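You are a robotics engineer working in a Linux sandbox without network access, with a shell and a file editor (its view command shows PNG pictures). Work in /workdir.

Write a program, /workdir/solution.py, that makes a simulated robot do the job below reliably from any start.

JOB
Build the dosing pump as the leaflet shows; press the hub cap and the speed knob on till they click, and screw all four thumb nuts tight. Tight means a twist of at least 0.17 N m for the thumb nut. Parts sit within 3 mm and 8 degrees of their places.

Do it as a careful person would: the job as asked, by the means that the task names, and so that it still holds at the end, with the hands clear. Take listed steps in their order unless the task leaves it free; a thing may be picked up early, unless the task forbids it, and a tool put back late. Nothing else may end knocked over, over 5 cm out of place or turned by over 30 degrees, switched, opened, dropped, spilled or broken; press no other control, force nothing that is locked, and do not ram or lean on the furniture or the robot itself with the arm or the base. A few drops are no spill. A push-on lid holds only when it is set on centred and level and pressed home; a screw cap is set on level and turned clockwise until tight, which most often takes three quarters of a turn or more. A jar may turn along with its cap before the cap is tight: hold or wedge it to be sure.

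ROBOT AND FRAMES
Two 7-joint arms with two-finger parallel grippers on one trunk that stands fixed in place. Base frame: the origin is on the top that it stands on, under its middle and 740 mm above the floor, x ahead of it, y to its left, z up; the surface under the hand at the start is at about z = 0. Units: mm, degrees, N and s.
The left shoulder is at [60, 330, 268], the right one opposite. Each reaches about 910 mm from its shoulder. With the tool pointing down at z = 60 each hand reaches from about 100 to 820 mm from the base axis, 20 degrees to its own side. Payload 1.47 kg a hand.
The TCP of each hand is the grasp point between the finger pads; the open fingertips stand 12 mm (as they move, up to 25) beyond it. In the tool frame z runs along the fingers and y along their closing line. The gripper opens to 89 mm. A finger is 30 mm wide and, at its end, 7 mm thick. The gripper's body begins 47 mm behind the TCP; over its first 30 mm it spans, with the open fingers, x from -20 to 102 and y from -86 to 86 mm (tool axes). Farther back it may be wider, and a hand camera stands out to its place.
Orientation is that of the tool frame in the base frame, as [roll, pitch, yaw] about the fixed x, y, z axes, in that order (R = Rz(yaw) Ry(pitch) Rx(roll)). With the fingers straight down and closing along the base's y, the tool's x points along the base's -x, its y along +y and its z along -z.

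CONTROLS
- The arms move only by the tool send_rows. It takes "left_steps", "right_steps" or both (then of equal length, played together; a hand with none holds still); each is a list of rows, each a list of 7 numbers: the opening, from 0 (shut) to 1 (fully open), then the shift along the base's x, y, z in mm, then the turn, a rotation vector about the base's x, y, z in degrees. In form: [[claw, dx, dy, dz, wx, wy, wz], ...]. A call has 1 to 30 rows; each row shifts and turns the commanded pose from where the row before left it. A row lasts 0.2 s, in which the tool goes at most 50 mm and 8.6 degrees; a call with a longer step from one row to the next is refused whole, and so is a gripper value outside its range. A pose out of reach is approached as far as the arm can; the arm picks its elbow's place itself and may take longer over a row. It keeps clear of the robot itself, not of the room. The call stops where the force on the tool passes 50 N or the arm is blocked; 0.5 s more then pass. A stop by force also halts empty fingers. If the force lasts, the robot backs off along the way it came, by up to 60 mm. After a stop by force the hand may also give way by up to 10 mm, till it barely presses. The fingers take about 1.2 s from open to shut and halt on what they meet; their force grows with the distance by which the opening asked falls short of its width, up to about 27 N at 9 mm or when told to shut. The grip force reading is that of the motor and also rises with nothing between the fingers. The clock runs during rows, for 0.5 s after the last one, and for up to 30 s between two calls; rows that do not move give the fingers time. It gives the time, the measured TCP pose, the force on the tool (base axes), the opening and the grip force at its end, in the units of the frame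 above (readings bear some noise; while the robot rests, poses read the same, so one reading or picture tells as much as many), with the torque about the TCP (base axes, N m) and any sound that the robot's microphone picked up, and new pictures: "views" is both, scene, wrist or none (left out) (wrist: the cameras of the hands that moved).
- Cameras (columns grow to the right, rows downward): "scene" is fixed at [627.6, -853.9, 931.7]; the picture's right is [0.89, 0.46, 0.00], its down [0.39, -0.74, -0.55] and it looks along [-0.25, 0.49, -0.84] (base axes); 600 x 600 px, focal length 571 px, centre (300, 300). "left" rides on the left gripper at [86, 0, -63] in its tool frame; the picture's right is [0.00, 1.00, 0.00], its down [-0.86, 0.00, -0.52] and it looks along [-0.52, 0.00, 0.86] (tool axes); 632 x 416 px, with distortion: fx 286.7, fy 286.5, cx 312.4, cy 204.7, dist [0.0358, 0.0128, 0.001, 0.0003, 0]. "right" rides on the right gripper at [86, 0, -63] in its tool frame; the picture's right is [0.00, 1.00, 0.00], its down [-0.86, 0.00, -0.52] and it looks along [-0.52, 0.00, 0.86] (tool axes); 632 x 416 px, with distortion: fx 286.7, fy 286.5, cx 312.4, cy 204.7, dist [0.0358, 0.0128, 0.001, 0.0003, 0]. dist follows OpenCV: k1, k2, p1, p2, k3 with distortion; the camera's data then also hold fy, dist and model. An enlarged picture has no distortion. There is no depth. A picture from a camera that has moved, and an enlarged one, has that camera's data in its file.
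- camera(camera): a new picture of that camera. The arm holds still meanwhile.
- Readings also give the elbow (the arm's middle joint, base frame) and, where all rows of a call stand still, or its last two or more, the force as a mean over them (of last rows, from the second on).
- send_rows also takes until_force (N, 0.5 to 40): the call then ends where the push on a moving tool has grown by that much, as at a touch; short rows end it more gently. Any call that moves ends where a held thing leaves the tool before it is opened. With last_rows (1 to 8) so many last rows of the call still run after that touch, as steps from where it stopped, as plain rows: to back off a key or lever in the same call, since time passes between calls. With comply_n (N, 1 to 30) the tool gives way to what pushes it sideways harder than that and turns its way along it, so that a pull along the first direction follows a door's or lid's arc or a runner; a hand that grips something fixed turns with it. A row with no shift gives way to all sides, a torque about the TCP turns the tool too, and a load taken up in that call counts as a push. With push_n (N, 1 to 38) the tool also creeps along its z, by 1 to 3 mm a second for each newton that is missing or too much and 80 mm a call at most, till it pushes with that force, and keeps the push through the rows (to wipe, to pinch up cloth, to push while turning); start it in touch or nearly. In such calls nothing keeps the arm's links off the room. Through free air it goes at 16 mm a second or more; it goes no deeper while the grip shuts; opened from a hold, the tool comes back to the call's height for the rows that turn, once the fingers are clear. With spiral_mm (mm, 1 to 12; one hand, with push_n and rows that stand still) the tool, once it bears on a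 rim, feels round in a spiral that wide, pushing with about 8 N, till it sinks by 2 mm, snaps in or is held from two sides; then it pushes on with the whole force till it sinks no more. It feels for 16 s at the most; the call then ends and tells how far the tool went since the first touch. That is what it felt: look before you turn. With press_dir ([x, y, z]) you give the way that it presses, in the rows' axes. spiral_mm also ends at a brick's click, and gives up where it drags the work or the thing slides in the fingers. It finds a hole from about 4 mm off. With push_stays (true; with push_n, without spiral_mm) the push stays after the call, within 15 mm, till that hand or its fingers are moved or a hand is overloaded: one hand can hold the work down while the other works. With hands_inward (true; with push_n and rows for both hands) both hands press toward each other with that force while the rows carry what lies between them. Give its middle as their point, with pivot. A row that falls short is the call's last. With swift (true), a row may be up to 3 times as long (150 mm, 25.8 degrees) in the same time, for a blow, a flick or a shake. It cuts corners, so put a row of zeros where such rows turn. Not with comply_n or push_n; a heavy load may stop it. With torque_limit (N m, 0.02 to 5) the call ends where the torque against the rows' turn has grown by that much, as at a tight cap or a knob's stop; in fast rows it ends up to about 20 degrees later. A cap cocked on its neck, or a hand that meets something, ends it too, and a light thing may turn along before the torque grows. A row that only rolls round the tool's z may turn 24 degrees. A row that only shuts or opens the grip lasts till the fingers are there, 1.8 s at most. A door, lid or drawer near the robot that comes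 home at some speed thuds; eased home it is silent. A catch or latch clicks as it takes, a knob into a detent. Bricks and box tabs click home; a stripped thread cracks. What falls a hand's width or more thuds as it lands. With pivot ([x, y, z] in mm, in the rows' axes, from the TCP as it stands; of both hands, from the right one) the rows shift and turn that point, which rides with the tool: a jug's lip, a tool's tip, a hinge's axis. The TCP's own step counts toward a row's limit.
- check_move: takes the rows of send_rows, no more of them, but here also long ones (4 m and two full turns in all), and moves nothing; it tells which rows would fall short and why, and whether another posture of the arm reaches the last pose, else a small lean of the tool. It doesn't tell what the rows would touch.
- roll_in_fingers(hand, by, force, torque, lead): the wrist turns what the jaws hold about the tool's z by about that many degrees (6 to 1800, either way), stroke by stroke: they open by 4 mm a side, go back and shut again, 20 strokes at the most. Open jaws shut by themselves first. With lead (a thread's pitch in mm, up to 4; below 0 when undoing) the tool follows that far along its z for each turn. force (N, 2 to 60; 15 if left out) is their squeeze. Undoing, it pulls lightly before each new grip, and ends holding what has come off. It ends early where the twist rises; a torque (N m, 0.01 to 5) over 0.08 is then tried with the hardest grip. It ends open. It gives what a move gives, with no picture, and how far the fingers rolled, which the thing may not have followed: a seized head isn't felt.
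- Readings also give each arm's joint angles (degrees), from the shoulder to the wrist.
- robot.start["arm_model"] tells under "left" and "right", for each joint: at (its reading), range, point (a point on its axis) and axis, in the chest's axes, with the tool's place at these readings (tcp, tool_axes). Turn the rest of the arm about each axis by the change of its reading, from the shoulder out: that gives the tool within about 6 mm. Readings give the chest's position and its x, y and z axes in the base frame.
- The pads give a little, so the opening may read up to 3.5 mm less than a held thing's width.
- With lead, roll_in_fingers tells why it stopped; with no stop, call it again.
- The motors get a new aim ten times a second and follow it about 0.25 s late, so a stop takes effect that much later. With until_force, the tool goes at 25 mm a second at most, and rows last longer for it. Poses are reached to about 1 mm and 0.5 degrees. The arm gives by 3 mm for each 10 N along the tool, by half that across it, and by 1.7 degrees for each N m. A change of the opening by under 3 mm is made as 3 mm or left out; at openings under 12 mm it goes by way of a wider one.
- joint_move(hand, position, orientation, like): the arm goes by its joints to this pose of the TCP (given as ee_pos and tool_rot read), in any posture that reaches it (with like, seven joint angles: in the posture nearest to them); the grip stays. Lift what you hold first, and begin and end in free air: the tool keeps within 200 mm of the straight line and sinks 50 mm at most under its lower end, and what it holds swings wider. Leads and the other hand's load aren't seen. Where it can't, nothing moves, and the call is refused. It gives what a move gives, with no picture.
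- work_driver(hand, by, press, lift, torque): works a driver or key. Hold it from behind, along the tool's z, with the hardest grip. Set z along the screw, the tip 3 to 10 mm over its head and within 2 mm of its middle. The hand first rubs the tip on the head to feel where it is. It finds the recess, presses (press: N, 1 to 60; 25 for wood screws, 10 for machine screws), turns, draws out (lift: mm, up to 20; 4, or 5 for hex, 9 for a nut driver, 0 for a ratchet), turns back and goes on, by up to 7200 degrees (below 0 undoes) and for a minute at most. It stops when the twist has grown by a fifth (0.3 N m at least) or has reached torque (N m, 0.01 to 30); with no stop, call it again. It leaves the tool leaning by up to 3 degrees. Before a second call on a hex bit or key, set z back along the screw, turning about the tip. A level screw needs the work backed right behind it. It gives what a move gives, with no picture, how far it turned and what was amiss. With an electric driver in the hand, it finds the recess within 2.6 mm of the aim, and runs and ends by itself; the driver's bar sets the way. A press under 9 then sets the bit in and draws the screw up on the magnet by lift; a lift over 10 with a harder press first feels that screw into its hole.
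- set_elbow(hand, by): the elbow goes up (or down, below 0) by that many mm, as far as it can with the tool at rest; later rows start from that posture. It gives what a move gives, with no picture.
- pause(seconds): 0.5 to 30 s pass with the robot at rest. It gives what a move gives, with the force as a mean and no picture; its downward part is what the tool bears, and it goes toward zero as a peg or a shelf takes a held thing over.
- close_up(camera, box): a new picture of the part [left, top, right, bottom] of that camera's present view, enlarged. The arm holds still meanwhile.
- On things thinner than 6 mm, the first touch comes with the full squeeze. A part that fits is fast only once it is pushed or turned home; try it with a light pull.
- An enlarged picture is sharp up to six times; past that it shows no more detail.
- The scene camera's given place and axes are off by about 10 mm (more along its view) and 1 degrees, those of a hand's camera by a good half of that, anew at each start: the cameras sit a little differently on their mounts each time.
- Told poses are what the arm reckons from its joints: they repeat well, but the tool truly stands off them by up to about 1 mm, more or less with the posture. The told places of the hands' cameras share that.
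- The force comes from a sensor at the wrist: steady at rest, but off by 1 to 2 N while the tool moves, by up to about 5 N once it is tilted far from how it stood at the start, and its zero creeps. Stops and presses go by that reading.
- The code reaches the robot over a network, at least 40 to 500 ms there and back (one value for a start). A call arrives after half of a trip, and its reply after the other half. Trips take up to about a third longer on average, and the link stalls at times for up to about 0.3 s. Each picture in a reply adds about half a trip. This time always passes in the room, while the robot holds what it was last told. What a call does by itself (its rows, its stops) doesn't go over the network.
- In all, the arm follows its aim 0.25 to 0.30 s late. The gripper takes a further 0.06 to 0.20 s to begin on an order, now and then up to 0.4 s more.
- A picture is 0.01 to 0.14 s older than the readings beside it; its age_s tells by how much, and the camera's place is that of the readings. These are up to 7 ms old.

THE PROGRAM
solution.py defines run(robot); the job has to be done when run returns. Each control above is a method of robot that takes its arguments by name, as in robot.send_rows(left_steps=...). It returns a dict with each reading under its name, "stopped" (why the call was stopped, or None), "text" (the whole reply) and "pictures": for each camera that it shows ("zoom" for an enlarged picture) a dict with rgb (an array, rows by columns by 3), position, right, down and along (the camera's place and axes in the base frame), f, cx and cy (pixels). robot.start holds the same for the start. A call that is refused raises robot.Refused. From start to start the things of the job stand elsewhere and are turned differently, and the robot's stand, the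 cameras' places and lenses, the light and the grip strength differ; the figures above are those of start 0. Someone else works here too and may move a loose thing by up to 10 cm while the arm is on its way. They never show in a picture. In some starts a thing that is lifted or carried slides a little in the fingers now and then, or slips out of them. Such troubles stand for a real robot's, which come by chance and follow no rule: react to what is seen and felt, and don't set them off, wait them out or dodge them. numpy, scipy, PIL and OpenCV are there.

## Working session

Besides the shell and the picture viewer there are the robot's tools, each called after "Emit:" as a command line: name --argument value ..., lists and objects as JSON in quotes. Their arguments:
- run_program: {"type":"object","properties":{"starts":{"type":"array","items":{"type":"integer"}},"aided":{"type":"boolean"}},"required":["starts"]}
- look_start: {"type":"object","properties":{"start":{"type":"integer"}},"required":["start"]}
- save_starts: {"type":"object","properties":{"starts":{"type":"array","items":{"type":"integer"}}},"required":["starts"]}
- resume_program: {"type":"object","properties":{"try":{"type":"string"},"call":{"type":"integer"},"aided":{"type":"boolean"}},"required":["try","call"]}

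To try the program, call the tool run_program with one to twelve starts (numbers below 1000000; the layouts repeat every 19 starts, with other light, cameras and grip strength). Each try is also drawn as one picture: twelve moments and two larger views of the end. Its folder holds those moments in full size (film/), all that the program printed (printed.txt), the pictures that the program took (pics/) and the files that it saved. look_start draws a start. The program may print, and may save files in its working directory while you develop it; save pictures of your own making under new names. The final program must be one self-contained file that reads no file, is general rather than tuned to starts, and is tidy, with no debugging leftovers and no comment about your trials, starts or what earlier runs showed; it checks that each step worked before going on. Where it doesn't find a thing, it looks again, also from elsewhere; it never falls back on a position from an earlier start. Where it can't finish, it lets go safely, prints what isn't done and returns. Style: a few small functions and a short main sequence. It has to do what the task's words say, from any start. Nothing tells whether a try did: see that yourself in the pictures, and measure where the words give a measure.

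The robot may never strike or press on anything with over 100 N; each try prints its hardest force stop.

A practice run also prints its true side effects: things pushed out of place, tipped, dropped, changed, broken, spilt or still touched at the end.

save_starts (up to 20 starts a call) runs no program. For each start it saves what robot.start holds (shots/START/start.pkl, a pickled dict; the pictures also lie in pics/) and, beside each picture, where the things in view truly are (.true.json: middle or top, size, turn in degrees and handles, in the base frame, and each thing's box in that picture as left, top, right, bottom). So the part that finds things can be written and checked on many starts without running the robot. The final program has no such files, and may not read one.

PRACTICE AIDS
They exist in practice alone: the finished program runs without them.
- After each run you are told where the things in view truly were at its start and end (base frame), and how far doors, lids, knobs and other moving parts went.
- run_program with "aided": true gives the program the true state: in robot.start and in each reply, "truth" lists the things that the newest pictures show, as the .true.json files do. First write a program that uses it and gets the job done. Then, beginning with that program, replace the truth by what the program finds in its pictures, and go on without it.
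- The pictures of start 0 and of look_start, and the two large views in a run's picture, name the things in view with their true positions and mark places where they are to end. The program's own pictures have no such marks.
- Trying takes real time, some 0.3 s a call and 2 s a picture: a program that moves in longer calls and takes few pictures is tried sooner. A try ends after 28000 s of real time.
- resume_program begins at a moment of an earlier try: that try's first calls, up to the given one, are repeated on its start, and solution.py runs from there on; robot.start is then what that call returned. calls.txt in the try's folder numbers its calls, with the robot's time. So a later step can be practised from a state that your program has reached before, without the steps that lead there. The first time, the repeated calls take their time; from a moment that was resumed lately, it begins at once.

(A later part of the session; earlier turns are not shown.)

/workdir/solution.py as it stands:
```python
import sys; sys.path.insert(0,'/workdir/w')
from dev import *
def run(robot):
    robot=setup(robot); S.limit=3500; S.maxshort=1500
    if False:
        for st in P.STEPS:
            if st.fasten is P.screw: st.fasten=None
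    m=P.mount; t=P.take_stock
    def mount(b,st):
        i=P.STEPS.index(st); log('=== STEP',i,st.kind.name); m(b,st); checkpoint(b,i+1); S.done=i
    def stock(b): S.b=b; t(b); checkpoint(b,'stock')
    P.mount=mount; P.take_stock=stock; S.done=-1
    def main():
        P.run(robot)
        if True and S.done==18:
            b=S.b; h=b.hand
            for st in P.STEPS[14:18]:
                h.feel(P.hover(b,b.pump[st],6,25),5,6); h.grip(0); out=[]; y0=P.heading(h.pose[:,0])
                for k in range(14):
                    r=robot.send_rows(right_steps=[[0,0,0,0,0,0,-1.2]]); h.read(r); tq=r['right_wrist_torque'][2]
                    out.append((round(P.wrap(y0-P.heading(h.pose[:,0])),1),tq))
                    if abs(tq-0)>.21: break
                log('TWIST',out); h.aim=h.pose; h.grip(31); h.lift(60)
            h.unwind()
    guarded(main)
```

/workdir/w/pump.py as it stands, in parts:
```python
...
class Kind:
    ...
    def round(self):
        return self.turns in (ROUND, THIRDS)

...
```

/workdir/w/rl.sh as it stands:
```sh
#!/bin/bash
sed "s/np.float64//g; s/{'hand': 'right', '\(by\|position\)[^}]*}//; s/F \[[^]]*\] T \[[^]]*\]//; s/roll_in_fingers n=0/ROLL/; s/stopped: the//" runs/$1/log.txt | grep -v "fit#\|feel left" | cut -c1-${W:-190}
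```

```bash
cd /workdir && for s in 304 306 307 308 309 310 311 312 313 314 320; do echo "== $s"; grep -h "TWIST" runs/063_start$s/log.txt | sed 's/np.float64//g' | python3 -c "
import sys,ast
for l in sys.stdin:
    o=ast.literal_eval(l[l.index('TWIST')+6:]); print('  ',o[-1],len(o),end='')
print()"; grep -c "roll_in" runs/063_start$s/log.txt; grep "roll_in" runs/063_start$s/log.txt | grep -v "fingers rolled: 110.0 | strokes: [12]$" | sed "s/np.float64//; s/{'hand.*'lead': 1}//; s/F \[[^]]*\] T \[[^]]*\]//; s/roll_in_fingers n=0//; s/stopped: the//; s/head pan, tilt[^|]*|//" | grep -v "rolled: 110.0 | strokes: [12]$" | cut -c1-190 | tail -12; grep -c "body" runs/063_start$s/log.txt; done
```

```text
== 304
   (11.2, 0.27) 10   (16.4, 0.23) 14   (6.9, 0.23) 6   (0.6, 0.31) 1
81
[ 726  1280s 2142r]     [ 347.3 -318.5  154.2] w 37.7  J [  8. -32.  -5. 159.  -4.  53. -28.] fingers rolled: 47.0 | strokes: 2 |  twist at the wrist rose to the torque asked for
[ 855  1572s 2572r]     [ 236.5 -292.8  155.2] w 35.7  J [ 20. -66.  -8. 174.  -8.  72. -36.] fingers rolled: 46.0 | strokes: 2 |  twist at the wrist rose to the torque asked for
[ 985  1872s 2991r]     [ 305.4 -250.7  153.7] w 35.7  J [ -3. -42.  21. 163.  16.  58.  60.] fingers rolled: 110.0 | strokes: 3
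[ 987  1888s 3011r]     [ 305.2 -250.9  153.4] w 36.5  J [ 24. -40.  -7. 163.  -5.  56. -52.] fingers rolled: 1.0 | strokes: 2 |  twist at the wrist rose to the torque asked for
[1136  2220s 3509r]     [ 278.7 -361.1  153.6] w 37.7  J [-14. -51.   6. 169.   5.  62.  29.] fingers rolled: 62.0 | strokes: 3 |  twist at the wrist rose to the torque asked for
0
== 306
   (11.4, 0.26) 10   (5.5, 0.22) 5   (0.5, 0.29) 1   (13.7, 0.28) 12
80
[ 679  1224s 2129r]     [ 302.5 -431.3  155.3] w 37.4  J [-23. -38.   0. 162.   0.  56.  33.]  fingers rolled: 62.0 | strokes: 3 |  twist at the wrist rose to the torque asked for
[ 753  1497s 2551r]     [ 300.4 -317.9  154.2] w 35.6  J [  4. -44.  -1. 166.  -1.  58.  -9.]  fingers rolled: 58.0 | strokes: 2 |  twist at the wrist rose to the torque asked for
[ 880  1931s 3139r]     [ 357.8 -373.2  153.8] w 37.4  J [-10. -28.   2. 156.   1.  52.  25.]  fingers rolled: 63.0 | strokes: 3 |  twist at the wrist rose to the torque asked for
[ 955  2206s 3577r]     [ 244.3 -375.8  153.9] w 35.6  J [ -8. -62.  -7. 173.  -6.  69. -12.]  fingers rolled: 58.0 | strokes: 2 |  twist at the wrist rose to the torque asked for
2
== 307
   (1.0, 0.25) 1   (11.4, 0.23) 10   (16.6, 0.09) 14   (17.0, -0.05) 14
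80
[ 545  1026s 1937r]     [ 365.1 -348.1  154.6] w 35.3  J [  6. -28.  -9. 156.  -6.  52. -36.] fingers rolled: 47.0 | strokes: 2 |  twist at the wrist rose to the torque asked for
[ 759  1367s 2463r]     [ 340.9 -237.8  153.7] w 37.7  J [ 17. -30.   1. 158.   0.  52. -28.] fingers rolled: 52.0 | strokes: 2 |  twist at the wrist rose to the torque asked for
[ 887  1648s 2875r]     [ 408.5 -280.5  155. ] w 35.5  J [  9. -17.  -1. 147.  -0.  50. -30.] fingers rolled: 40.0 | strokes: 2 |  twist at the wrist rose to the torque asked for
[1076  2017s 3407r]     [ 298.  -304.9  154.8] w 37.7  J [ -2. -45.   8. 166.   7.  59.  25.] fingers rolled: 62.0 | strokes: 3 |  twist at the wrist rose to the torque asked for
0
== 308
   (1.8, 0.35) 2   (16.5, 0.17) 14   (6.8, 0.28) 6   (4.0, 0.22) 4
61
[ 583  1057s 2051r]     [ 246.1 -301.2  154.3] w 37.7  J [  0. -63.   9. 173.   8.  70.  23.] fingers rolled: 62.0 | strokes: 3 |  twist at the wrist rose to the torque asked for
[ 658  1330s 2475r]     [ 226.8 -412.8  154.1] w 35.7  J [-19. -64.  -8. 174.  -7.  70.  -4.] fingers rolled: 57.0 | strokes: 2 |  twist at the wrist rose to the torque asked for
[ 695  1377s 2513r]     [ 180.9 -346.8  160.7] w 23.2  J [  9. -93. -14. 178. -14.  94. -37.] fingers rolled: 0.0 | strokes: 0 |  wrist has no room to roll
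[ 872  1876s 3272r]     [ 292.3 -367.   154. ] w 37.7  J [-13. -46.   4. 167.   3.  59.  26.] fingers rolled: 62.0 | strokes: 3 |  twist at the wrist rose to the torque asked for
0
== 309
   (16.9, -0.07) 14   (10.4, 0.24) 9   (15.0, 0.26) 13   (0.6, 0.23) 1
80
[ 791  1647s 2509r]     [ 538.7 -246.5  155.7] w 37.5  J [  8.   8.   2. 120.  -0.  52.  31.] fingers rolled: 62.0 | strokes: 3 |  twist at the wrist rose to the torque asked for
[ 865  1942s 2907r]     [ 428.9 -222.7  154.2] w 37.5  J [  7. -11.   9. 142.   2.  49.  23.] fingers rolled: 62.0 | strokes: 3 |  twist at the wrist rose to the torque asked for
[ 939  2235s 3357r]     [ 495.8 -179.4  154.5] w 36.5  J [ 10.   4.   9. 126.  -1.  51.   4.] fingers rolled: 75.0 | strokes: 2 |  twist at the wrist rose to the torque asked for
[1013  2523s 3774r]     [ 471.4 -289.5  154.1] w 35.6  J [  2.  -5.   4. 136.   0.  50.  33.] fingers rolled: 62.0 | strokes: 3 |  twist at the wrist rose to the torque asked for
0
== 310
   (0.4, 0.27) 1   (16.4, 0.09) 14   (0.9, 0.3) 1   (14.0, 0.28) 12
80
[ 629  1247s 2008r]     [ 367.9 -282.8  153.5] w 37.6  J [  0. -26.   8. 155.   4.  51.  27.] fingers rolled: 62.0 | strokes: 3 |  twist at the wrist rose to the torque asked for
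[ 757  1554s 2465r]     [ 255.5 -281.9  154.9] w 35.6  J [ 17. -58.  -3. 172.  -3.  66. -26.] fingers rolled: 21.0 | strokes: 2 |  twist at the wrist rose to the torque asked for
[ 886  1862s 2873r]     [ 310.9 -225.8  155.2] w 37.6  J [  7. -37.  16. 161.  11.  56.  35.] fingers rolled: 63.0 | strokes: 3 |  twist at the wrist rose to the torque asked for
[1035  2206s 3343r]     [ 311.1 -339.5  153.7] w 37.6  J [ -7. -42.   5. 164.   4.  57.  21.] fingers rolled: 63.0 | strokes: 3 |  twist at the wrist rose to the torque asked for
0
== 311
   (0.5, 0.42) 1   (0.7, 0.24) 1   (2.8, 0.26) 3   (0.4, 0.47) 1
80
[ 701  1063s 1993r]     [ 353.6 -322.5  155. ] w 37.7  J [ -5. -30.   6. 157.   4.  53.  25.] fingers rolled: 63.0 | strokes: 3 |  twist at the wrist rose to the torque asked for
[ 829  1344s 2446r]     [ 465.9 -313.2  153.6] w 37.7  J [ -0.  -7.   2. 137.   0.  49.  27.] fingers rolled: 62.0 | strokes: 3 |  twist at the wrist rose to the torque asked for
[ 957  1620s 2855r]     [ 414.3 -374.3  154.3] w 37.7  J [ -8. -16.   0. 146.   0.  50.  27.] fingers rolled: 62.0 | strokes: 3 |  twist at the wrist rose to the torque asked for
[1106  1931s 3321r]     [ 406.4 -261.8  153.9] w 37.7  J [  2. -17.   9. 147.   4.  50.  33.] fingers rolled: 62.0 | strokes: 3 |  twist at the wrist rose to the torque asked for
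72
== 312
   (0.7, 0.3) 1   (0.8, 0.31) 1   (0.9, 0.41) 1   (0.4, 0.32) 1
80
[ 774  1551s 2495r]     [ 325.8 -489.3  153.6] w 37.4  J [-29. -26.  -2. 155.  -1.  51.  50.] fingers rolled: 63.0 | strokes: 3 |  twist at the wrist rose to the torque asked for
[ 956  1913s 2952r]     [ 333.1 -376.4  153.1] w 36.3  J [ -8. -34.  -1. 160.  -1.  54.   9.] fingers rolled: 83.0 | strokes: 2 |  twist at the wrist rose to the torque asked for
[1214  2338s 3522r]     [ 385.9 -436.4  152.7] w 35.5  J [-18. -19.   0. 149.   0.  50.  52.] fingers rolled: 64.0 | strokes: 3 |  twist at the wrist rose to the torque asked for
[1436  2776s 4050r]     [ 272.9 -429.6  154.5] w 35.5  J [-27. -46.   2. 167.   2.  59.  37.] fingers rolled: 63.0 | strokes: 3 |  twist at the wrist rose to the torque asked for
0
== 313
   (0.3, 0.47) 1   (16.4, 0.14) 14   (11.5, 0.25) 10   (16.7, -0.05) 14
81
[ 606  1137s 2000r]     [ 267.1 -362.6  154.5] w 37.6  J [-18. -56.   9. 171.   8.  65.  41.] fingers rolled: 62.0 | strokes: 3 |  twist at the wrist rose to the torque asked for
[ 683  1422s 2421r]     [ 225.7 -467.7  154.1] w 37.6  J [-19. -55. -21. 169. -19.  66. -38.] fingers rolled: 1.0 | strokes: 2 |  twist at the wrist rose to the torque asked for
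[ 758  1699s 2794r]     [ 193.7 -394.3  154.9] w 37.6  J [-32. -79.   6. 177.   6.  82.  39.] fingers rolled: 62.0 | strokes: 3 |  twist at the wrist rose to the torque asked for
[ 832  1977s 3198r]     [ 298.8 -435.7  154.8] w 37.2  J [-29. -39.   5. 163.   4.  56.  52.] fingers rolled: 75.0 | strokes: 3 |  twist at the wrist rose to the torque asked for
0
== 314
   (6.7, 0.23) 6   (16.9, -0.06) 14   (1.0, 0.28) 1   (0.5, 0.22) 1
80
[ 690  1228s 2098r]     [ 367.4 -283.1  152.3] w 36.0  J [ 11. -26.  -3. 155.  -1.  51. -32.] fingers rolled: 30.0 | strokes: 2 |  twist at the wrist rose to the torque asked for
[ 818  1527s 2579r]     [ 254.7 -282.9  154.2] w 37.6  J [ 18. -58.  -5. 172.  -5.  66. -34.] fingers rolled: 41.0 | strokes: 2 |  twist at the wrist rose to the torque asked for
[ 946  1823s 3029r]     [ 311.1 -226.2  154.2] w 35.5  J [ 23. -36.  -0. 161.  -0.  54. -34.] fingers rolled: 40.0 | strokes: 2 |  twist at the wrist rose to the torque asked for
[1095  2157s 3559r]     [ 310.9 -339.6  153.2] w 35.5  J [  2. -41.  -4. 164.  -3.  57. -17.] fingers rolled: 57.0 | strokes: 2 |  twist at the wrist rose to the torque asked for
0
== 320
   (16.7, -0.01) 14   (16.5, 0.25) 14   (0.5, 0.25) 1   (16.5, 0.11) 14
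80
[ 599  1166s 2025r]     [ 286.  -323.7  154.7] w 37.8  J [ -5. -49.   7. 168.   6.  62.  24.] fingers rolled: 64.0 | strokes: 3 |  twist at the wrist rose to the torque asked for
[ 673  1444s 2433r]     [ 289.6 -436.9  154.2] w 37.8  J [-26. -41.   1. 164.   1.  57.  36.] fingers rolled: 63.0 | strokes: 3 |  twist at the wrist rose to the torque asked for
[ 747  1722s 2803r]     [ 230.8 -382.2  154.8] w 37.8  J [-20. -66.   3. 174.   3.  72.  24.] fingers rolled: 64.0 | strokes: 3 |  twist at the wrist rose to the torque asked for
[ 821  1998s 3202r]     [ 344.2 -378.6  154.4] w 37.8  J [-12. -32.   2. 159.   1.  53.  24.] fingers rolled: 63.0 | strokes: 3 |  twist at the wrist rose to the torque asked for
0
```

```bash
cd /workdir && grep -l TWIST runs/*/log.txt | tr '\n' ' '; echo; for f in $(grep -l TWIST runs/*/log.txt); do echo "== $f"; grep -h TWIST $f | sed 's/np.float64//g' | python3 -c "
import sys,ast
for l in sys.stdin:
    o=ast.literal_eval(l[l.index('TWIST')+6:]); print('   ',round(o[-1][0]),' '.join('%.2f'%t for a,t in o))
"; done | cut -c1-120
```

```text
runs/039_start127/log.txt runs/039_start128/log.txt runs/039_start130/log.txt runs/039_start131/log.txt runs/039_start135/log.txt runs/039_start140/log.txt runs/040_start128/log.txt runs/042_start128/log.txt runs/042_start137/log.txt runs/042_start142/log.txt runs/042_start156/log.txt runs/063_start304/log.txt runs/063_start306/log.txt runs/063_start307/log.txt runs/063_start308/log.txt runs/063_start309/log.txt runs/063_start310/log.txt runs/063_start311/log.txt runs/063_start312/log.txt runs/063_start313/log.txt runs/063_start314/log.txt runs/063_start320/log.txt 
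== runs/039_start127/log.txt
    14 0.07 0.06 0.03 0.02 0.01 0.01 -0.03 -0.07 0.04 0.12 0.16 0.25
    13 0.02 0.07 0.05 0.04 0.02 0.01 -0.02 -0.04 0.08 0.14 0.22
    13 0.05 0.05 0.02 -0.04 -0.02 -0.06 -0.01 0.08 0.12 0.21 0.30
    1 0.28
== runs/039_start128/log.txt
    16 0.06 0.05 0.03 0.02 0.02 -0.01 -0.01 -0.05 -0.08 -0.07 -0.07 0.06 0.14 0.21
    16 0.13 0.10 0.15 0.14 0.11 0.10 0.08 0.09 0.06 0.07 0.05 0.04 0.02 0.01
    8 -0.07 -0.09 -0.08 0.03 0.11 0.18 0.30
    16 0.02 0.05 0.03 0.01 0.02 0.00 -0.01 -0.03 -0.07 -0.07 0.01 0.12 0.19 0.23
== runs/039_start130/log.txt
    1 0.28
    8 -0.06 0.03 0.14 0.15 0.19 0.18 0.26
    1 0.22
    1 0.23
== runs/039_start131/log.txt
    15 0.00 0.04 0.04 0.00 -0.01 0.00 -0.03 -0.04 -0.14 -0.11 0.04 0.15 0.24
    3 0.08 0.18 0.22
    8 -0.08 -0.08 -0.07 0.03 0.12 0.19 0.28
    3 0.20 0.20 0.24
== runs/039_start135/log.txt
    13 0.11 0.02 0.07 0.06 0.03 0.02 -0.02 -0.05 0.06 0.18 0.27
    1 0.25
    0 0.29
    16 0.14 0.14 0.11 0.10 0.07 0.08 0.06 0.04 0.04 -0.01 -0.02 -0.01 0.11 0.18
== runs/039_start140/log.txt
    1 0.32
    16 0.12 0.11 0.11 0.10 0.04 0.06 0.05 0.02 0.01 -0.01 -0.03 -0.06 -0.04 0.07
    1 0.36
    2 0.17 0.22
== runs/040_start128/log.txt
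== runs/042_start128/log.txt
== runs/042_start137/log.txt
== runs/042_start142/log.txt
== runs/042_start156/log.txt
== runs/063_start304/log.txt
    11 -0.03 -0.04 -0.05 -0.10 -0.12 -0.05 0.06 0.16 0.21 0.27
    16 -0.11 -0.06 0.03 0.12 0.13 0.14 0.13 0.12 0.16 0.15 0.17 0.20 0.18 0.23
    7 -0.11 -0.10 -0.14 0.05 0.14 0.23
    1 0.31
== runs/063_start306/log.txt
    11 0.03 0.01 -0.01 -0.02 -0.06 -0.09 -0.01 0.11 0.16 0.26
    6 0.10 0.17 0.19 0.20 0.22
    0 0.29
    14 0.03 0.02 0.01 0.01 -0.05 -0.06 -0.09 -0.02 0.10 0.17 0.19 0.28
== runs/063_start307/log.txt
    1 0.25
    11 0.00 0.01 0.00 -0.02 -0.07 -0.06 0.06 0.11 0.19 0.23
    17 0.11 0.11 0.08 0.06 0.07 0.01 -0.06 0.01 -0.03 0.00 -0.07 -0.11 0.00 0.09
    17 0.16 0.15 0.09 0.11 0.08 0.09 0.05 0.06 -0.01 0.04 -0.03 -0.05 -0.02 -0.05
== runs/063_start308/log.txt
    2 0.19 0.35
    16 0.08 0.06 0.07 0.06 0.04 0.03 0.02 -0.03 -0.04 -0.07 -0.09 0.03 0.09 0.17
    7 -0.13 -0.06 0.00 0.05 0.20 0.28
    4 -0.09 0.05 0.12 0.22
== runs/063_start309/log.txt
    17 0.09 0.11 0.08 0.08 0.10 0.10 0.07 0.06 0.02 0.03 0.02 0.00 -0.04 -0.07
    10 0.01 0.00 -0.02 -0.07 -0.08 0.04 0.13 0.19 0.24
    15 0.09 0.06 0.05 0.04 0.02 0.01 -0.01 -0.06 -0.06 -0.07 0.06 0.16 0.26
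    1 0.23
== runs/063_start310/log.txt
    0 0.27
    16 0.08 0.08 0.07 0.06 0.04 0.00 0.00 0.00 -0.07 -0.04 -0.08 -0.08 0.04 0.09
    1 0.30
    14 0.03 0.02 0.01 0.00 -0.02 -0.04 -0.08 -0.05 0.06 0.17 0.20 0.28
== runs/063_start311/log.txt
    0 0.42
    1 0.24
    3 0.14 0.18 0.26
    0 0.47
== runs/063_start312/log.txt
    1 0.30
    1 0.31
    1 0.41
    0 0.32
== runs/063_start313/log.txt
    0 0.47
    16 0.15 0.13 0.11 0.10 0.06 0.07 0.04 0.01 0.02 -0.03 -0.03 -0.05 0.13 0.14
    12 0.07 0.05 0.02 0.03 -0.02 -0.04 -0.08 0.05 0.17 0.25
    17 0.15 0.13 0.15 0.13 0.11 0.11 0.10 0.08 0.06 0.05 0.03 0.02 -0.03 -0.05
== runs/063_start314/log.txt
    7 0.13 0.17 0.18 0.18 0.19 0.23
    17 0.15 0.11 0.13 0.10 0.11 0.10 0.09 0.05 0.06 0.04 0.03 0.00 0.00 -0.06
    1 0.28
    0 0.22
== runs/063_start320/log.txt
    17 0.14 0.19 0.15 0.14 0.15 0.13 0.09 0.08 0.07 0.05 0.04 0.05 0.02 -0.01
    16 0.04 0.04 -0.04 0.01 -0.01 -0.05 -0.04 -0.09 -0.10 -0.10 0.03 0.07 0.18 0.25
    0 0.25
    16 0.10 0.07 0.06 0.04 0.02 -0.01 -0.01 -0.05 -0.05 -0.08 -0.09 -0.11 0.00 0.11Traceback (most recent call last):
  File "<string>", line 4, in <module>
    o=ast.literal_eval(l[l.index('TWIST')+6:]); print('   ',round(o[-1][0]),' '.join('%.2f'%t for a,t in o))
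    node_or_string = parse(node_or_string.lstrip(" \t"), mode='eval')
    return compile(source, filename, mode, flags,
                   _feature_version=feature_version, optimize=optimize)
  File "<unknown>", line 1
    1.0 0.07 24.9 -69.0 [559.0, -396.0, 8.0]
        ^^^^
SyntaxError: invalid syntax
Traceback (most recent call last):
  File "<string>", line 4, in <module>
    o=ast.literal_eval(l[l.index('TWIST')+6:]); print('   ',round(o[-1][0]),' '.join('%.2f'%t for a,t in o))
ValueError: malformed node or string on line 1: <ast.Subscript object at 0x7fcabf08ff90>
Traceback (most recent call last):
  File "<string>", line 4, in <module>
    o=ast.literal_eval(l[l.index('TWIST')+6:]); print('   ',round(o[-1][0]),' '.join('%.2f'%t for a,t in o))
ValueError: malformed node or string on line 1: <ast.Subscript object at 0x7f097a593890>
Traceback (most recent call last):
  File "<string>", line 4, in <module>
    o=ast.literal_eval(l[l.index('TWIST')+6:]); print('   ',round(o[-1][0]),' '.join('%.2f'%t for a,t in o))
ValueError: malformed node or string on line 1: <ast.Subscript object at 0x7f8fbe28ffd0>
Traceback (most recent call last):
  File "<string>", line 4, in <module>
    o=ast.literal_eval(l[l.index('TWIST')+6:]); print('   ',round(o[-1][0]),' '.join('%.2f'%t for a,t in o))
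ValueError: malformed node or string on line 1: <ast.Subscript object at 0x7f39b4993890>
```

```bash
cd /workdir && cat runs/042_start137/solution.py | head -50; grep -A32 TWIST runs/042_start137/log.txt | cut -c1-150 | head -130
```

```text
import sys; sys.path.insert(0,'/workdir/w')
from dev import *
def run(robot):
    robot=setup(robot,verbose=False)
    def main():
        b=P.Bench(robot); h=b.hand; P.park_left_arm(robot)
        P.KINDS[:]=[P.TRACK_HOUSING,P.PUMP_COVER,P.THUMB_NUT,P.YELLOW_ROLLER]
        P.take_stock(b); checkpoint(b,'stock')
        for i in (10,13): log('=== STEP',i); P.mount(b,P.STEPS[i])
        def yaw(st):
            r=robot.camera(camera='right'); p=b.pump[st].middle
            return [(t['yaw'],t['centre']) for t in r['truth'] if t['name']=='thumb nut' and P.norm(np.array(t['centre'])-p)<20]
        sts=sorted(P.STEPS[14:18],key=lambda st:P.from_foot(b.seat(st)))
        st=sts[0]; log('=== near',P.from_foot(b.seat(st)))
        P.persist(P.place,b,st); checkpoint(b,'placed'); S.verbose=True
        P.persist(P.screw,b,st); checkpoint(b,'tight'); S.verbose=False
        for sign,lim in ((1,.17),(1,.21),(1,.26),(1,.32),(-1,.08),(-1,.13),(-1,.18),(-1,.24),(-1,.3)):
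            pose=P.hover(b,b.pump[st],6,25); log('YAW',yaw(st))
            start=P.raised(P.tool_pose(pose[:3,3],P.heading(pose[:3,3]-P.BASE)+200,-10),2)
            h.follow([P.raised(start,28)]); h.feel(start,5,6); h.grip(0); out=[h.twist]
            for k in range(24):
                h.send([[0,0,0,0,0,0,-sign*.8]]); out.append(h.twist)
                if sign*h.twist>=lim: break
            log('TWIST',sign*lim,out); h.grip(33); h.lift(50)
        P.hover(b,b.pump[st],6,25); log('YAW',yaw(st)); h.unwind()
    guarded(main)
[ 302   560s  562r] TWIST 0.17 [-0.01, 0.21]
[ 308   566s  565r]   travel -> (181.9,-347.7,182.7 roll218 tilt-0.2 wr124) [-15. -87.   5. 174.   5.  94. -45.]
[ 309   566s  565r]   fit#97 LANDMARKS (237.1,-357.4,-0.4 y34.8 l0.0) d=[ 0.16  0.2  -0.03] t=[0. 0. 0.] share=0.70 spread=0.67 len=125
[ 310   566s  566r]   fit#98 NUT (181.4,-347.4,122.6 y34.7 l0.1) d=[-0.27 -0.16  0.09] t=[ 0.    0.   -0.02] share=0.82 spread=0.80 len=187
[ 311   566s  567r] YAW []
[ 313   570s  568r]   send_rows n=6 {'until_force': 6} [ 181.8 -346.8  154.8] w 29.9 F [0.2 0.  0.2] T [-0.01  0.01  0.01] 
[ 313   570s  568r]   feel left 0.9 off goal [-4.3   1.02  1.78] [-0.21  0.06 -0.01]
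[ 315   573s  571r] TWIST 0.21 [-0.05, 0.26]
[ 321   578s  574r]   travel -> (182.0,-346.8,183.7 roll218 tilt-0.2 wr125) [-14. -87.   5. 174.   5.  94. -44.]
[ 322   578s  574r]   fit#99 LANDMARKS (237.2,-357.4,-0.5 y34.9 l0.0) d=[ 0.02  0.06 -0.07] t=[0.   0.   0.07] share=0.69 spread=0.66 len=125
[ 323   578s  575r]   fit#100 NUT (181.7,-347.5,122.5 y34.8 l0.1) d=[-0.03 -0.2   0.07] t=[-0.   -0.   -0.02] share=0.83 spread=0.81 len=187
[ 324   578s  576r] YAW []
[ 326   583s  577r]   send_rows n=6 {'until_force': 6} [ 180.9 -346.5  155.4] w 29.9 F [ 0.8 -0.2  0.4] T [0.02 0.1  0.  ] 
[ 326   583s  577r]   feel left 1.1 off goal [-5.2   1.32  2.38] [-0.04  0.2  -0.03]
[ 351   607s  610r] TWIST 0.26 [0.1, 0.19, 0.18, 0.22, 0.14, 0.14, 0.23, 0.14, 0.15, 0.2, 0.12, 0.12, 0.16, 0.15, 0.16, 0.07, 0.14, 0.13, 0.12, 0.1, 0
[ 357   613s  614r]   travel -> (181.7,-347.8,183.3 roll219 tilt-0.0 wr124) [-15. -88.   4. 174.   5.  94. -44.]
[ 358   613s  615r]   fit#101 LANDMARKS (236.8,-357.4,-0.4 y34.8 l0.0) d=[-0.35 -0.09  0.07] t=[ 0.    0.   -0.05] share=0.71 spread=0.69 len=125
[ 359   613s  616r]   fit#102 NUT (181.1,-347.4,122.6 y34.7 l0.1) d=[-0.21 -0.18  0.09] t=[ 0.   -0.    0.01] share=0.82 spread=0.80 len=187
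[ 360   613s  617r] YAW []
[ 362   617s  618r]   send_rows n=6 {'until_force': 6} [ 181.2 -347.1  155.3] w 30.4 F [ 0.9 -0.3  0.6] T [0.03 0.07 0.  ] 
[ 362   617s  618r]   feel left 0.3 off goal [-4.9   0.72  2.28] [-0.15 -0.24  0.04]
[ 387   641s  650r] TWIST 0.32 [-0.04, 0.18, 0.18, 0.26, 0.19, 0.21, 0.24, 0.24, 0.1, 0.19, 0.15, 0.15, 0.19, 0.19, 0.12, 0.18, 0.17, 0.1, 0.16, 0.15,
[ 393   648s  654r]   travel -> (182.1,-347.5,183.8 roll218 tilt0.2 wr122) [-16. -88.   6. 174.   6.  94. -45.]
[ 394   648s  655r]   fit#103 LANDMARKS (237.0,-357.2,-0.5 y34.9 l0.0) d=[ 0.18  0.23 -0.08] t=[0.   0.   0.07] share=0.69 spread=0.66 len=125
[ 395   648s  655r]   fit#104 NUT (181.3,-347.4,122.6 y34.8 l0.1) d=[-0.25 -0.27  0.09] t=[ 0.   -0.   -0.01] share=0.82 spread=0.80 len=188
[ 396   648s  656r] YAW []
[ 398   652s  657r]   send_rows n=6 {'until_force': 6} [ 181.8 -346.9  155.5] w 32.8 F [0.1 0.2 0.3] T [-0.03 -0.01  0.01] 
[ 398   652s  657r]   feel left 0.3 off goal [-4.3   0.92  2.48] [-0.23  0.16 -0.24]
[ 412   666s  673r] TWIST -0.08 [0.13, -0.02, -0.02, -0.01, 0.01, 0.04, 0.04, 0.03, 0.09, 0.14, 0.09, 0.03, -0.07, -0.13]
[ 418   672s  677r]   travel -> (181.9,-346.7,183.6 roll218 tilt0.1 wr123) [-16. -88.   6. 174.   6.  94. -45.]
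[ 419   672s  677r]   fit#105 LANDMARKS (237.1,-357.3,-0.7 y34.8 l0.0) d=[ 0.11 -0.13 -0.21] t=[ 0.    0.   -0.08] share=0.69 spread=0.67 len=125
[ 420   672s  678r]   fit#106 NUT (181.4,-347.4,122.3 y34.7 l0.1) d=[-0.22 -0.25  0.07] t=[-0.   -0.   -0.02] share=0.81 spread=0.79 len=187
[ 421   672s  679r] YAW []
[ 423   676s  680r]   send_rows n=6 {'until_force': 6} [ 181.8 -347.   155.2] w 30.4 F [ 0.4 -0.2  0.4] T [0.02 0.05 0.  ] 
[ 423   676s  680r]   feel left 0.3 off goal [-4.3   0.82  2.18] [ 0.21 -0.06  0.19]
[ 438   691s  697r] TWIST -0.13 [0.01, -0.02, -0.01, 0.0, 0.01, 0.01, 0.02, 0.03, 0.15, 0.09, 0.08, 0.01, -0.06, -0.12, -0.18]
[ 444   697s  700r]   travel -> (181.4,-346.7,183.0 roll219 tilt0.0 wr124) [-16. -88.   5. 174.   6.  94. -45.]
[ 445   697s  701r]   fit#107 LANDMARKS (237.1,-357.4,-0.3 y34.8 l0.0) d=[ 0.04 -0.11  0.36] t=[ 0.    0.   -0.02] share=0.69 spread=0.66 len=126
[ 446   697s  701r]   fit#108 NUT (181.3,-347.4,122.7 y34.7 l0.1) d=[-0.35 -0.13  0.07] t=[ 0.   -0.   -0.02] share=0.82 spread=0.80 len=188
[ 447   697s  702r] YAW []
[ 449   701s  703r]   send_rows n=6 {'until_force': 6} [ 181.3 -347.5  154.8] w 30.4 F [ 0.3 -0.4 -0.2] T [0.05 0.03 0.01] 
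[ 449   701s  703r]   feel left 0.7 off goal [-4.8   0.32  1.78] [ 0.08  0.12 -0.16]
[ 466   717s  726r] TWIST -0.18 [0.13, 0.03, 0.01, -0.02, 0.01, 0.03, 0.03, 0.04, 0.09, 0.09, 0.09, 0.15, 0.01, -0.15, -0.11, -0.17, -0.24]
[ 472   723s  730r]   travel -> (181.9,-347.0,182.9 roll219 tilt0.1 wr123) [-16. -88.   5. 174.   5.  94. -45.]
[ 473   723s  731r]   fit#109 LANDMARKS (237.1,-357.2,-0.4 y34.8 l0.0) d=[-0.07  0.24 -0.06] t=[0.   0.   0.06] share=0.68 spread=0.66 len=125
[ 474   723s  732r]   fit#110 NUT (181.5,-347.3,122.6 y34.7 l0.1) d=[-0.11 -0.24  0.07] t=[ 0.    0.   -0.01] share=0.82 spread=0.80 len=187
[ 475   723s  733r] YAW []
[ 477   727s  735r]   send_rows n=6 {'until_force': 6} [ 181.9 -347.3  155.5] w 30.4 F [ 0.8 -0.2  0. ] T [0.01 0.11 0.  ] 
[ 477   727s  735r]   feel left 0.4 off goal [-4.2   0.52  2.48] [0.17 0.14 0.25]
[ 497   746s  760r] TWIST -0.24 [0.03, -0.06, 0.02, -0.01, -0.01, 0.0, 0.01, 0.02, 0.05, 0.1, 0.11, 0.09, 0.09, -0.05, -0.14, -0.18, -0.19, -0.23, -0.
[ 503   752s  763r]   travel -> (181.7,-347.1,184.0 roll218 tilt0.1 wr122) [-16. -88.   6. 174.   6.  94. -46.]
[ 504   752s  764r]   fit#111 LANDMARKS (237.0,-357.4,-0.5 y34.8 l0.0) d=[-0.03 -0.15 -0.13] t=[ 0.    0.   -0.02] share=0.69 spread=0.67 len=125
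[ 505   752s  765r]   fit#112 NUT (181.4,-347.4,122.5 y34.8 l0.1) d=[-0.24 -0.17  0.1 ] t=[-0.    0.    0.02] share=0.82 spread=0.81 len=187
[ 506   752s  765r] YAW []
[ 508   756s  767r]   send_rows n=6 {'until_force': 6} [ 181.8 -347.4  155.2] w 30.4 F [ 0.2 -0.5  0.4] T [ 0.07 -0.01  0.  ] 
[ 508   756s  767r]   feel left 0.5 off goal [-4.3   0.42  2.18] [0.27 0.16 0.09]
[ 533   780s  797r] TWIST -0.3 [0.05, -0.07, -0.06, -0.05, -0.02, -0.03, -0.02, 0.0, 0.0, 0.01, 0.02, 0.12, 0.08, 0.09, 0.1, -0.05, -0.12, -0.18, -0.1
[ 539   786s  800r]   travel -> (182.5,-347.2,183.8 roll218 tilt-0.1 wr125) [-16. -87.   6. 174.   6.  93. -46.]
[ 540   786s  800r]   fit#113 LANDMARKS (236.9,-357.4,-0.6 y34.8 l0.0) d=[-0.14 -0.06 -0.07] t=[0.   0.   0.02] share=0.71 spread=0.68 len=125
[ 541   786s  801r]   fit#114 NUT (181.2,-347.4,122.5 y34.8 l0.1) d=[-0.25 -0.16  0.09] t=[0. 0. 0.] share=0.82 spread=0.80 len=185
[ 542   786s  802r] YAW []
[ 545   793s  804r]   joint_move n=0 {'hand': 'right', 'position': [475.4815672255936, -391.4415762799469, 340.0], 'orientation': [180.0, 2.5444437451
[ 545   793s  804r] END
```

```bash
cd /workdir && cat src/f_kinds.py | head -120; grep -n "NUT\b\|NUT_WIDTH =\|^TIGHT\|TIGHT =\|^ROLLER" src/c_models.py
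```

```text
# ---------------------------------------------------------------- the kinds of parts and how they are gripped

ROUND, THIRDS = range(0, 360, 15), range(0, 360, 120)


@dataclass
class Grip:
    pose: np.ndarray  # of the tool, in the part's frame
    width: float
    cost: float = 0
    tipping: float = 0  # how far the hand tilts on before it sets the part down again
    hold: np.ndarray = None  # the part's pose in the tool's frame, if the fingers turn it as they close


def grips(width, tips, yaws=(0,), offsets=((0, 0),), cost=0):
    """Grips from above with the fingertips at these heights; those listed first are preferred."""
    return [Grip(at(yaw=yaw) @ tool_pose((x, y, tip + finger_reach(width)), 0), width, cost + .4 * i + .3 * j)
            for i, tip in enumerate(tips) for j, (x, y) in enumerate(offsets) for yaw in yaws]


@dataclass(eq=False)
class Kind:
    name: str
    shape: Shape
    grips: list
    turns: tuple = ROUND  # the turns about its axis that leave it looking the same
    paint: tuple = ()  # its range of hues; None for black
    count: int = 1
    two_way: bool = False  # either end may be up
    face: float = 0  # on a large part, the height of the face by which it is found
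    stand: float = 0  # the height of its foot where it is laid out
    tray_places: tuple = ()

    @property
    def round(self):
        return self.turns in (ROUND, THIRDS)

    def attitudes(self):
        """The ways in which it can rest on a table."""
        period = 360 // len(self.turns)
        yaws = [0] if self.turns is ROUND else range(0, period, 6)
        tips = [0] if self.two_way or self.face else [0, 180]
        poses = [at(yaw=yaw) @ frame(turn=tip * X) for tip in tips for yaw in yaws]
        if np.ptp(self.shape.corners[:, 2]) > 10 and not self.face:
            sides = [90 * X] if self.turns is ROUND else [-90 * X, 90 * Y, -90 * Y]
            yaws = range(0, 180 if self.two_way else 360, 10)
            poses += [at(yaw=yaw) @ frame(turn=side) for side in sides for yaw in yaws]
        return poses


@dataclass(eq=False)
class Thing:
    shape: Shape
    pose: np.ndarray
    kind: Kind = None

    @property
    def middle(self):
        return apply(self.pose, self.shape.middle)


BESIDE = ((0, 0), (5, 0), (-5, 0))
DISC_YAWS = range(0, 120, 15)
FITTING_GRIPS = [Grip(tool_pose((0, -10, tip + finger_reach(17.6)), yaw), 17.6, cost)
                 for tip, cost in ((9, 0), (15, .5)) for yaw in (90, 270)]
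WALL_GRIPS = [Grip(at(yaw=yaw) @ tool_pose((0, 40, 44 + finger_reach(20)), turn), 20)
              for yaw in (0, 90, 270) for turn in (0, 180)]
YELLOW = (30, 75)

THRUST_WASHER = Kind('thrust washer', WASHER, grips(30, (-.8, .1)), two_way=True, stand=20, tray_places=[(70, 55)])
DRIVE_DISC = Kind('drive disc', DRIVE, grips(58, (0, 1.5), DISC_YAWS), THIRDS, None, stand=20, tray_places=[(-75, 55)])
ROLLER_PIN = Kind('roller pin', PIN, grips(8, (20,), offsets=BESIDE), count=3, two_way=True,
                  stand=4, tray_places=TRAY_HOLES)
YELLOW_ROLLER = Kind('roller', ROLLER, grips(18, (6, 13.5), offsets=BESIDE), paint=YELLOW, count=3, two_way=True)
KEEPER_DISC = Kind('keeper disc', KEEPER, grips(58, (1.2,), DISC_YAWS), THIRDS, (8, 34),
                   stand=20, tray_places=[(0, 55)])
HUB_CAP = Kind('hub cap', CAP, grips(22, (4,), offsets=BESIDE), paint=(85, 170))
TRACK_HOUSING = Kind('track housing', HOUSING, WALL_GRIPS, (0,), face=56)
INLET = Kind('inlet fitting', FITTING, FITTING_GRIPS, (0,), (185, 235))
OUTLET = Kind('outlet fitting', FITTING, FITTING_GRIPS, (0,), (-20, 12))
PUMP_COVER = Kind('cover', COVER, grips(22, (7,), range(0, 90, 15)), (0, 90, 180, 270), face=5, stand=20)
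THUMB_NUT = Kind('thumb nut', NUT, grips(NUT_WIDTH, (5,), offsets=BESIDE), paint=YELLOW, count=4)
SPEED_KNOB = Kind('speed knob', KNOB, grips(28, (4, 9), offsets=BESIDE), paint=None)
KINDS = [TRACK_HOUSING, PUMP_COVER, KEEPER_DISC, DRIVE_DISC, THRUST_WASHER, ROLLER_PIN,
         HUB_CAP, THUMB_NUT, YELLOW_ROLLER, INLET, OUTLET, SPEED_KNOB]
7:TIGHT = .24  # N m, with a margin over the 0.17 that a thumb nut needs
51:ROLLER = Shape([lathe((8.4, 0), (9, .6), (9, 19.4), (8.4, 20))], [circle(5, 20)], [circle(5, 0)])
59:NUT = Shape([lathe((11.9, 4.8), (12.5, 5.5), (12.5, 15.25), (11.9, 16)), lathe((7.25, 0), (7.75, .5), (7.75, 4.8))],
```

```bash
cd /workdir && W=200 w/rl.sh 063_start305 | awk '/STEP 5/{f=1} f&&/STEP 7/{exit} f' | grep -v "travel\|set_elbow" | head -70; W=200 w/rl.sh 063_start306 | grep -B12 -A3 "cannot be gripped" | grep -v "travel\|set_elbow" | head -60; ls runs/063_start305 | grep -i "view05\(3\)" 
```

```text
[ 336   649s 1243r] === STEP 5 roller
[ 337   651s 1244r] direct roller (359.5,-79.7,9.0 y132.2 l90.0) None
[ 339   651s 1246r] direct roller (444.3,-175.3,0.0 y0.4 l0.0) ('pick', '(444.3,-175.3,31.1 roll128 tilt-0.0 wr414)', 'turn', 90)
[ 345   661s 1253r]   send_rows n=12 {'until_force': 6} [ 444.2 -175.1   30.7] w 23.7  
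[ 347   664s 1257r] taken w 17.1 hold [ 0.34  0.   30.8 ] nominal [ 0.   0.  31.1]
[ 349   666s 1261r]   send_rows n=18 {} [ 413.  -235.8  201.9] w 0.0  heard: thud | stopped in row 8 (right hand): the held thing left the tool; the commanded pose is now the measured one
Trying again, since the part has slipped out of the fingers.
[ 355   675s 1269r]   joint_move n=0  [ 504.4 -211.6  340.1] w 6.0  J [ 17.  -4.  -2. 103.  -0.  81.   0.] 
[ 358   678s 1307r] examine roller [ 413.   -235.9    62.04] -> None
[ 367   709s 1344r] noted roller (288.4,-201.9,9.0 y149.4 l90.0)
[ 367   709s 1344r] examine roller [ 294. -193.    0.] -> ('roller', array([ 293.52, -193.31,    9.  ]), '(288.4,-201.9,9.0 y149.4 l90.0)')
[ 368   714s 1348r] direct roller (359.5,-79.7,9.0 y132.2 l90.0) None
[ 370   714s 1349r] direct roller (90.7,15.4,0.0 y-0.1 l0.0) ('pick', '(95.7,15.4,38.6 roll96 tilt-0.0 wr347)', 'turn', 90)
[ 377   725s 1358r]   send_rows n=13 {'until_force': 6} [95.6 15.4 39. ] w 24.0  
[ 379   728s 1361r] taken w 17.7 hold [-5.12  0.   39.2 ] nominal [-5.   0.  38.6]
[ 386   736s 1375r] hold [-4.82 -0.61 39.3 ] axis [  0.26  -0.08 -57.3 ] w 17.7
[ 386   736s 1375r] aim (312.3,-341.0,113.9 roll174 tilt0.0 wr252)
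[ 388   741s 1379r]   send_rows n=8 {'until_force': 6} [ 312.6 -340.6  139.2] w 17.7  
[ 389   745s 1384r]   send_rows n=15 {'until_force': 6} [ 313.1 -340.6  114.1] w 17.7  stopped in row 15 TOUCH
[ 392   748s 1388r] CHECKPOINT 6 call 392
[ 392   748s 1388r] === STEP 6 roller
[ 393   750s 1389r] direct roller (359.5,-79.7,9.0 y132.2 l90.0) None
[ 393   750s 1389r] direct roller (288.4,-201.9,9.0 y149.4 l90.0) None
[ 394   750s 1394r] righting roller (359.5,-79.7,9.0 y132.2 l90.0) ('pick', '(366.9,-73.0,30.6 roll92 tilt-0.0 wr400)', 'w', (20.0), 'tipping', 0, 'cost', (2.6))
[ 401   762s 1402r]   send_rows n=12 {'until_force': 6} [367.5 -74.4  30.2] w 26.7  
[ 403   765s 1406r] taken w 20.1 hold [-0.97 10.   21.3 ] nominal [ 0.   10.   21.59]
[ 408   775s 1421r] hold [-1.28 10.23 21.63] axis [  0.22 -57.3    0.04] w 20.1
[ 410   779s 1427r]   send_rows n=12 {'until_force': 3} [ 425.3 -651.3   30.4] w 20.1  stopped in row 12 TOUCH
[ 415   784s 1434r] noted roller (418.2,-657.6,9.0 y138.5 l90.0)
[ 415   784s 1434r] examine roller [ 424.22 -650.7     0.  ] -> ('roller', array([ 424.84, -650.07,    9.  ]), '(418.2,-657.6,9.0 y138.5 l90.0)')
[ 416   789s 1436r] direct roller (288.4,-201.9,9.0 y149.4 l90.0) None
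[ 416   789s 1436r] direct roller (418.2,-657.6,9.0 y138.5 l90.0) None
[ 416   789s 1443r] righting roller (288.4,-201.9,9.0 y149.4 l90.0) None
[ 417   789s 1447r] righting roller (418.2,-657.6,9.0 y138.5 l90.0) ('pick', '(434.9,-638.8,30.4 roll255 tilt-22.0 wr502)', 'w', (18.0), 'tipping', 90, 'cost', (7.0))
[ 423   804s 1455r]   send_rows n=12 {'until_force': 6} [ 434.9 -639.1   30.6] w 25.5  
[ 425   808s 1458r] taken w 18.0 hold [-14.99  -0.    29.67] nominal [-15.27  -0.    29.24]
[ 432   818s 1470r]   joint_move n=0  [ 385.6 -654.4  340.2] w 18.0  J [-47.  -4.   2. 103.   0.  81.  -0.] 
[ 435   823s 1478r] hold [-14.98  -0.98  30.1 ] axis [ 52.98   0.82 -21.82] w 18.0
[ 437   828s 1483r]   send_rows n=12 {'until_force': 3} [ 402.6 -653.1   26.2] w 18.0  stopped in row 12 TOUCH
[ 443   838s 1495r] noted roller (425.2,-651.6,0.0 y0.3 l0.0)
[ 443   838s 1495r] examine roller [ 424.63 -651.02    0.  ] -> ('roller', array([ 425.19, -651.6 ,   10.  ]), '(425.2,-651.6,0.0 y0.3 l0.0)')
[ 444   843s 1498r] direct roller (288.4,-201.9,9.0 y149.4 l90.0) None
[ 446   843s 1500r] direct roller (425.2,-651.6,0.0 y0.3 l0.0) ('pick', '(425.2,-651.6,31.1 roll177 tilt-0.0 wr487)', 'turn', 30)
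[ 453   852s 1507r]   send_rows n=12 {'until_force': 6} [ 425.7 -651.8   31.1] w 24.0  
[ 455   855s 1511r] taken w 17.1 hold [-0.02  0.   30.9 ] nominal [ 0.   0.  31.1]
[ 461   862s 1524r] hold [-0.08 -0.11 30.57] axis [ -0.12  -0.1  -57.3 ] w 17.1
[ 461   862s 1524r] aim (336.0,-362.5,105.5 roll118 tilt-0.0 wr278)
[ 463   866s 1529r]   send_rows n=9 {'until_force': 6} [ 335.9 -362.8  131.6] w 17.1  
[ 464   870s 1537r]   send_rows n=15 {'until_force': 6} [ 336.3 -362.7  105.9] w 17.1  stopped in row 15 TOUCH
[ 467   873s 1541r] CHECKPOINT 7 call 467
[ 745  1444s 2466r]   ROLL  [ 299.9 -318.5  155.3] w 35.3  J [-10. -46.  12. 166.  10.  59.  44.] head pan, tilt: [-31.0, 57.8] | fingers rolled: 110.0 | strokes: 2
[ 747  1455s 2484r]   ROLL  [ 299.5 -317.8  155.4] w 38.2  J [-10. -46.  13. 166.  11.  60.  44.] head pan, tilt: [-31.0, 57.8] | fingers rolled: 110.0 | strokes: 2
[ 749  1466s 2504r]   ROLL  [ 300.  -318.3  155.3] w 35.3  J [-10. -46.  13. 166.  10.  60.  44.] head pan, tilt: [-31.0, 57.8] | fingers rolled: 110.0 | strokes: 2
[ 751  1478s 2522r]   ROLL  [ 299.5 -317.7  154.1] w 38.2  J [ -9. -46.  13. 166.  10.  59.  44.] head pan, tilt: [-31.0, 57.8] | fingers rolled: 110.0 | strokes: 2
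[ 753  1497s 2551r]   ROLL  [ 300.4 -317.9  154.2] w 35.6  J [  4. -44.  -1. 166.  -1.  58.  -9.] head pan, tilt: [-31.0, 57.8] | fingers rolled: 58.0 | strokes: 2 |  twist at the wrist rose to the to
[ 758  1505s 2555r]   joint_move n=0  [ 520.  -306.9  339.4] w 35.6  J [  2.  -4.   0. 103.   0.  81.   0.] head pan, tilt: [-31.0, 57.8]
[ 758  1505s 2555r] CHECKPOINT 16 call 758
[ 758  1505s 2555r] === STEP 16 thumb nut
[ 759  1506s 2556r] direct thumb nut (414.8,-508.1,0.0 y-0.6 l0.0) None
[ 759  1506s 2556r] direct thumb nut (415.8,-508.1,1.8 y1.1 l0.1) None
[ 759  1506s 2569r] righting thumb nut (414.8,-508.1,0.0 y-0.6 l0.0) None
[ 759  1506s 2582r] righting thumb nut (415.8,-508.1,1.8 y1.1 l0.1) None
Trying again, since the thumb nut cannot be gripped where it lies.
[ 764  1538s 2593r]   joint_move n=0  [ 519.7 -306.4  340. ] w 31.3  J [  3.  -4.   0. 103.   0.  81.   0.] head pan, tilt: [-31.0, 57.8]
[ 765  1539s 2594r] direct thumb nut (414.8,-508.1,0.0 y-0.6 l0.0) None
[ 765  1539s 2595r] direct thumb nut (415.8,-508.1,1.8 y1.1 l0.1) None
[ 765  1539s 2610r] righting thumb nut (414.8,-508.1,0.0 y-0.6 l0.0) None
[ 765  1539s 2624r] righting thumb nut (415.8,-508.1,1.8 y1.1 l0.1) None
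Trying again, since the thumb nut cannot be gripped where it lies.
[ 770  1574s 2637r]   joint_move n=0  [ 519.9 -305.8  339.4] w 31.3  J [  2.  -4.   0. 103.   0.  81.   0.] head pan, tilt: [-31.0, 57.8]
[ 771  1575s 2637r] direct thumb nut (414.8,-508.1,0.0 y-0.6 l0.0) None
[ 771  1575s 2638r] direct thumb nut (415.8,-508.1,1.8 y1.1 l0.1) None
[ 771  1575s 2651r] righting thumb nut (414.8,-508.1,0.0 y-0.6 l0.0) None
[ 771  1575s 2666r] righting thumb nut (415.8,-508.1,1.8 y1.1 l0.1) None
Trying again, since the thumb nut cannot be gripped where it lies.
[ 776  1609s 2680r]   joint_move n=0  [ 519.2 -305.9  340.2] w 31.3  J [  2.  -4.   0. 103.   0.  81.  -0.] head pan, tilt: [-31.0, 57.8]
view0530.pkl
view0533.pkl
view0537.pkl
```

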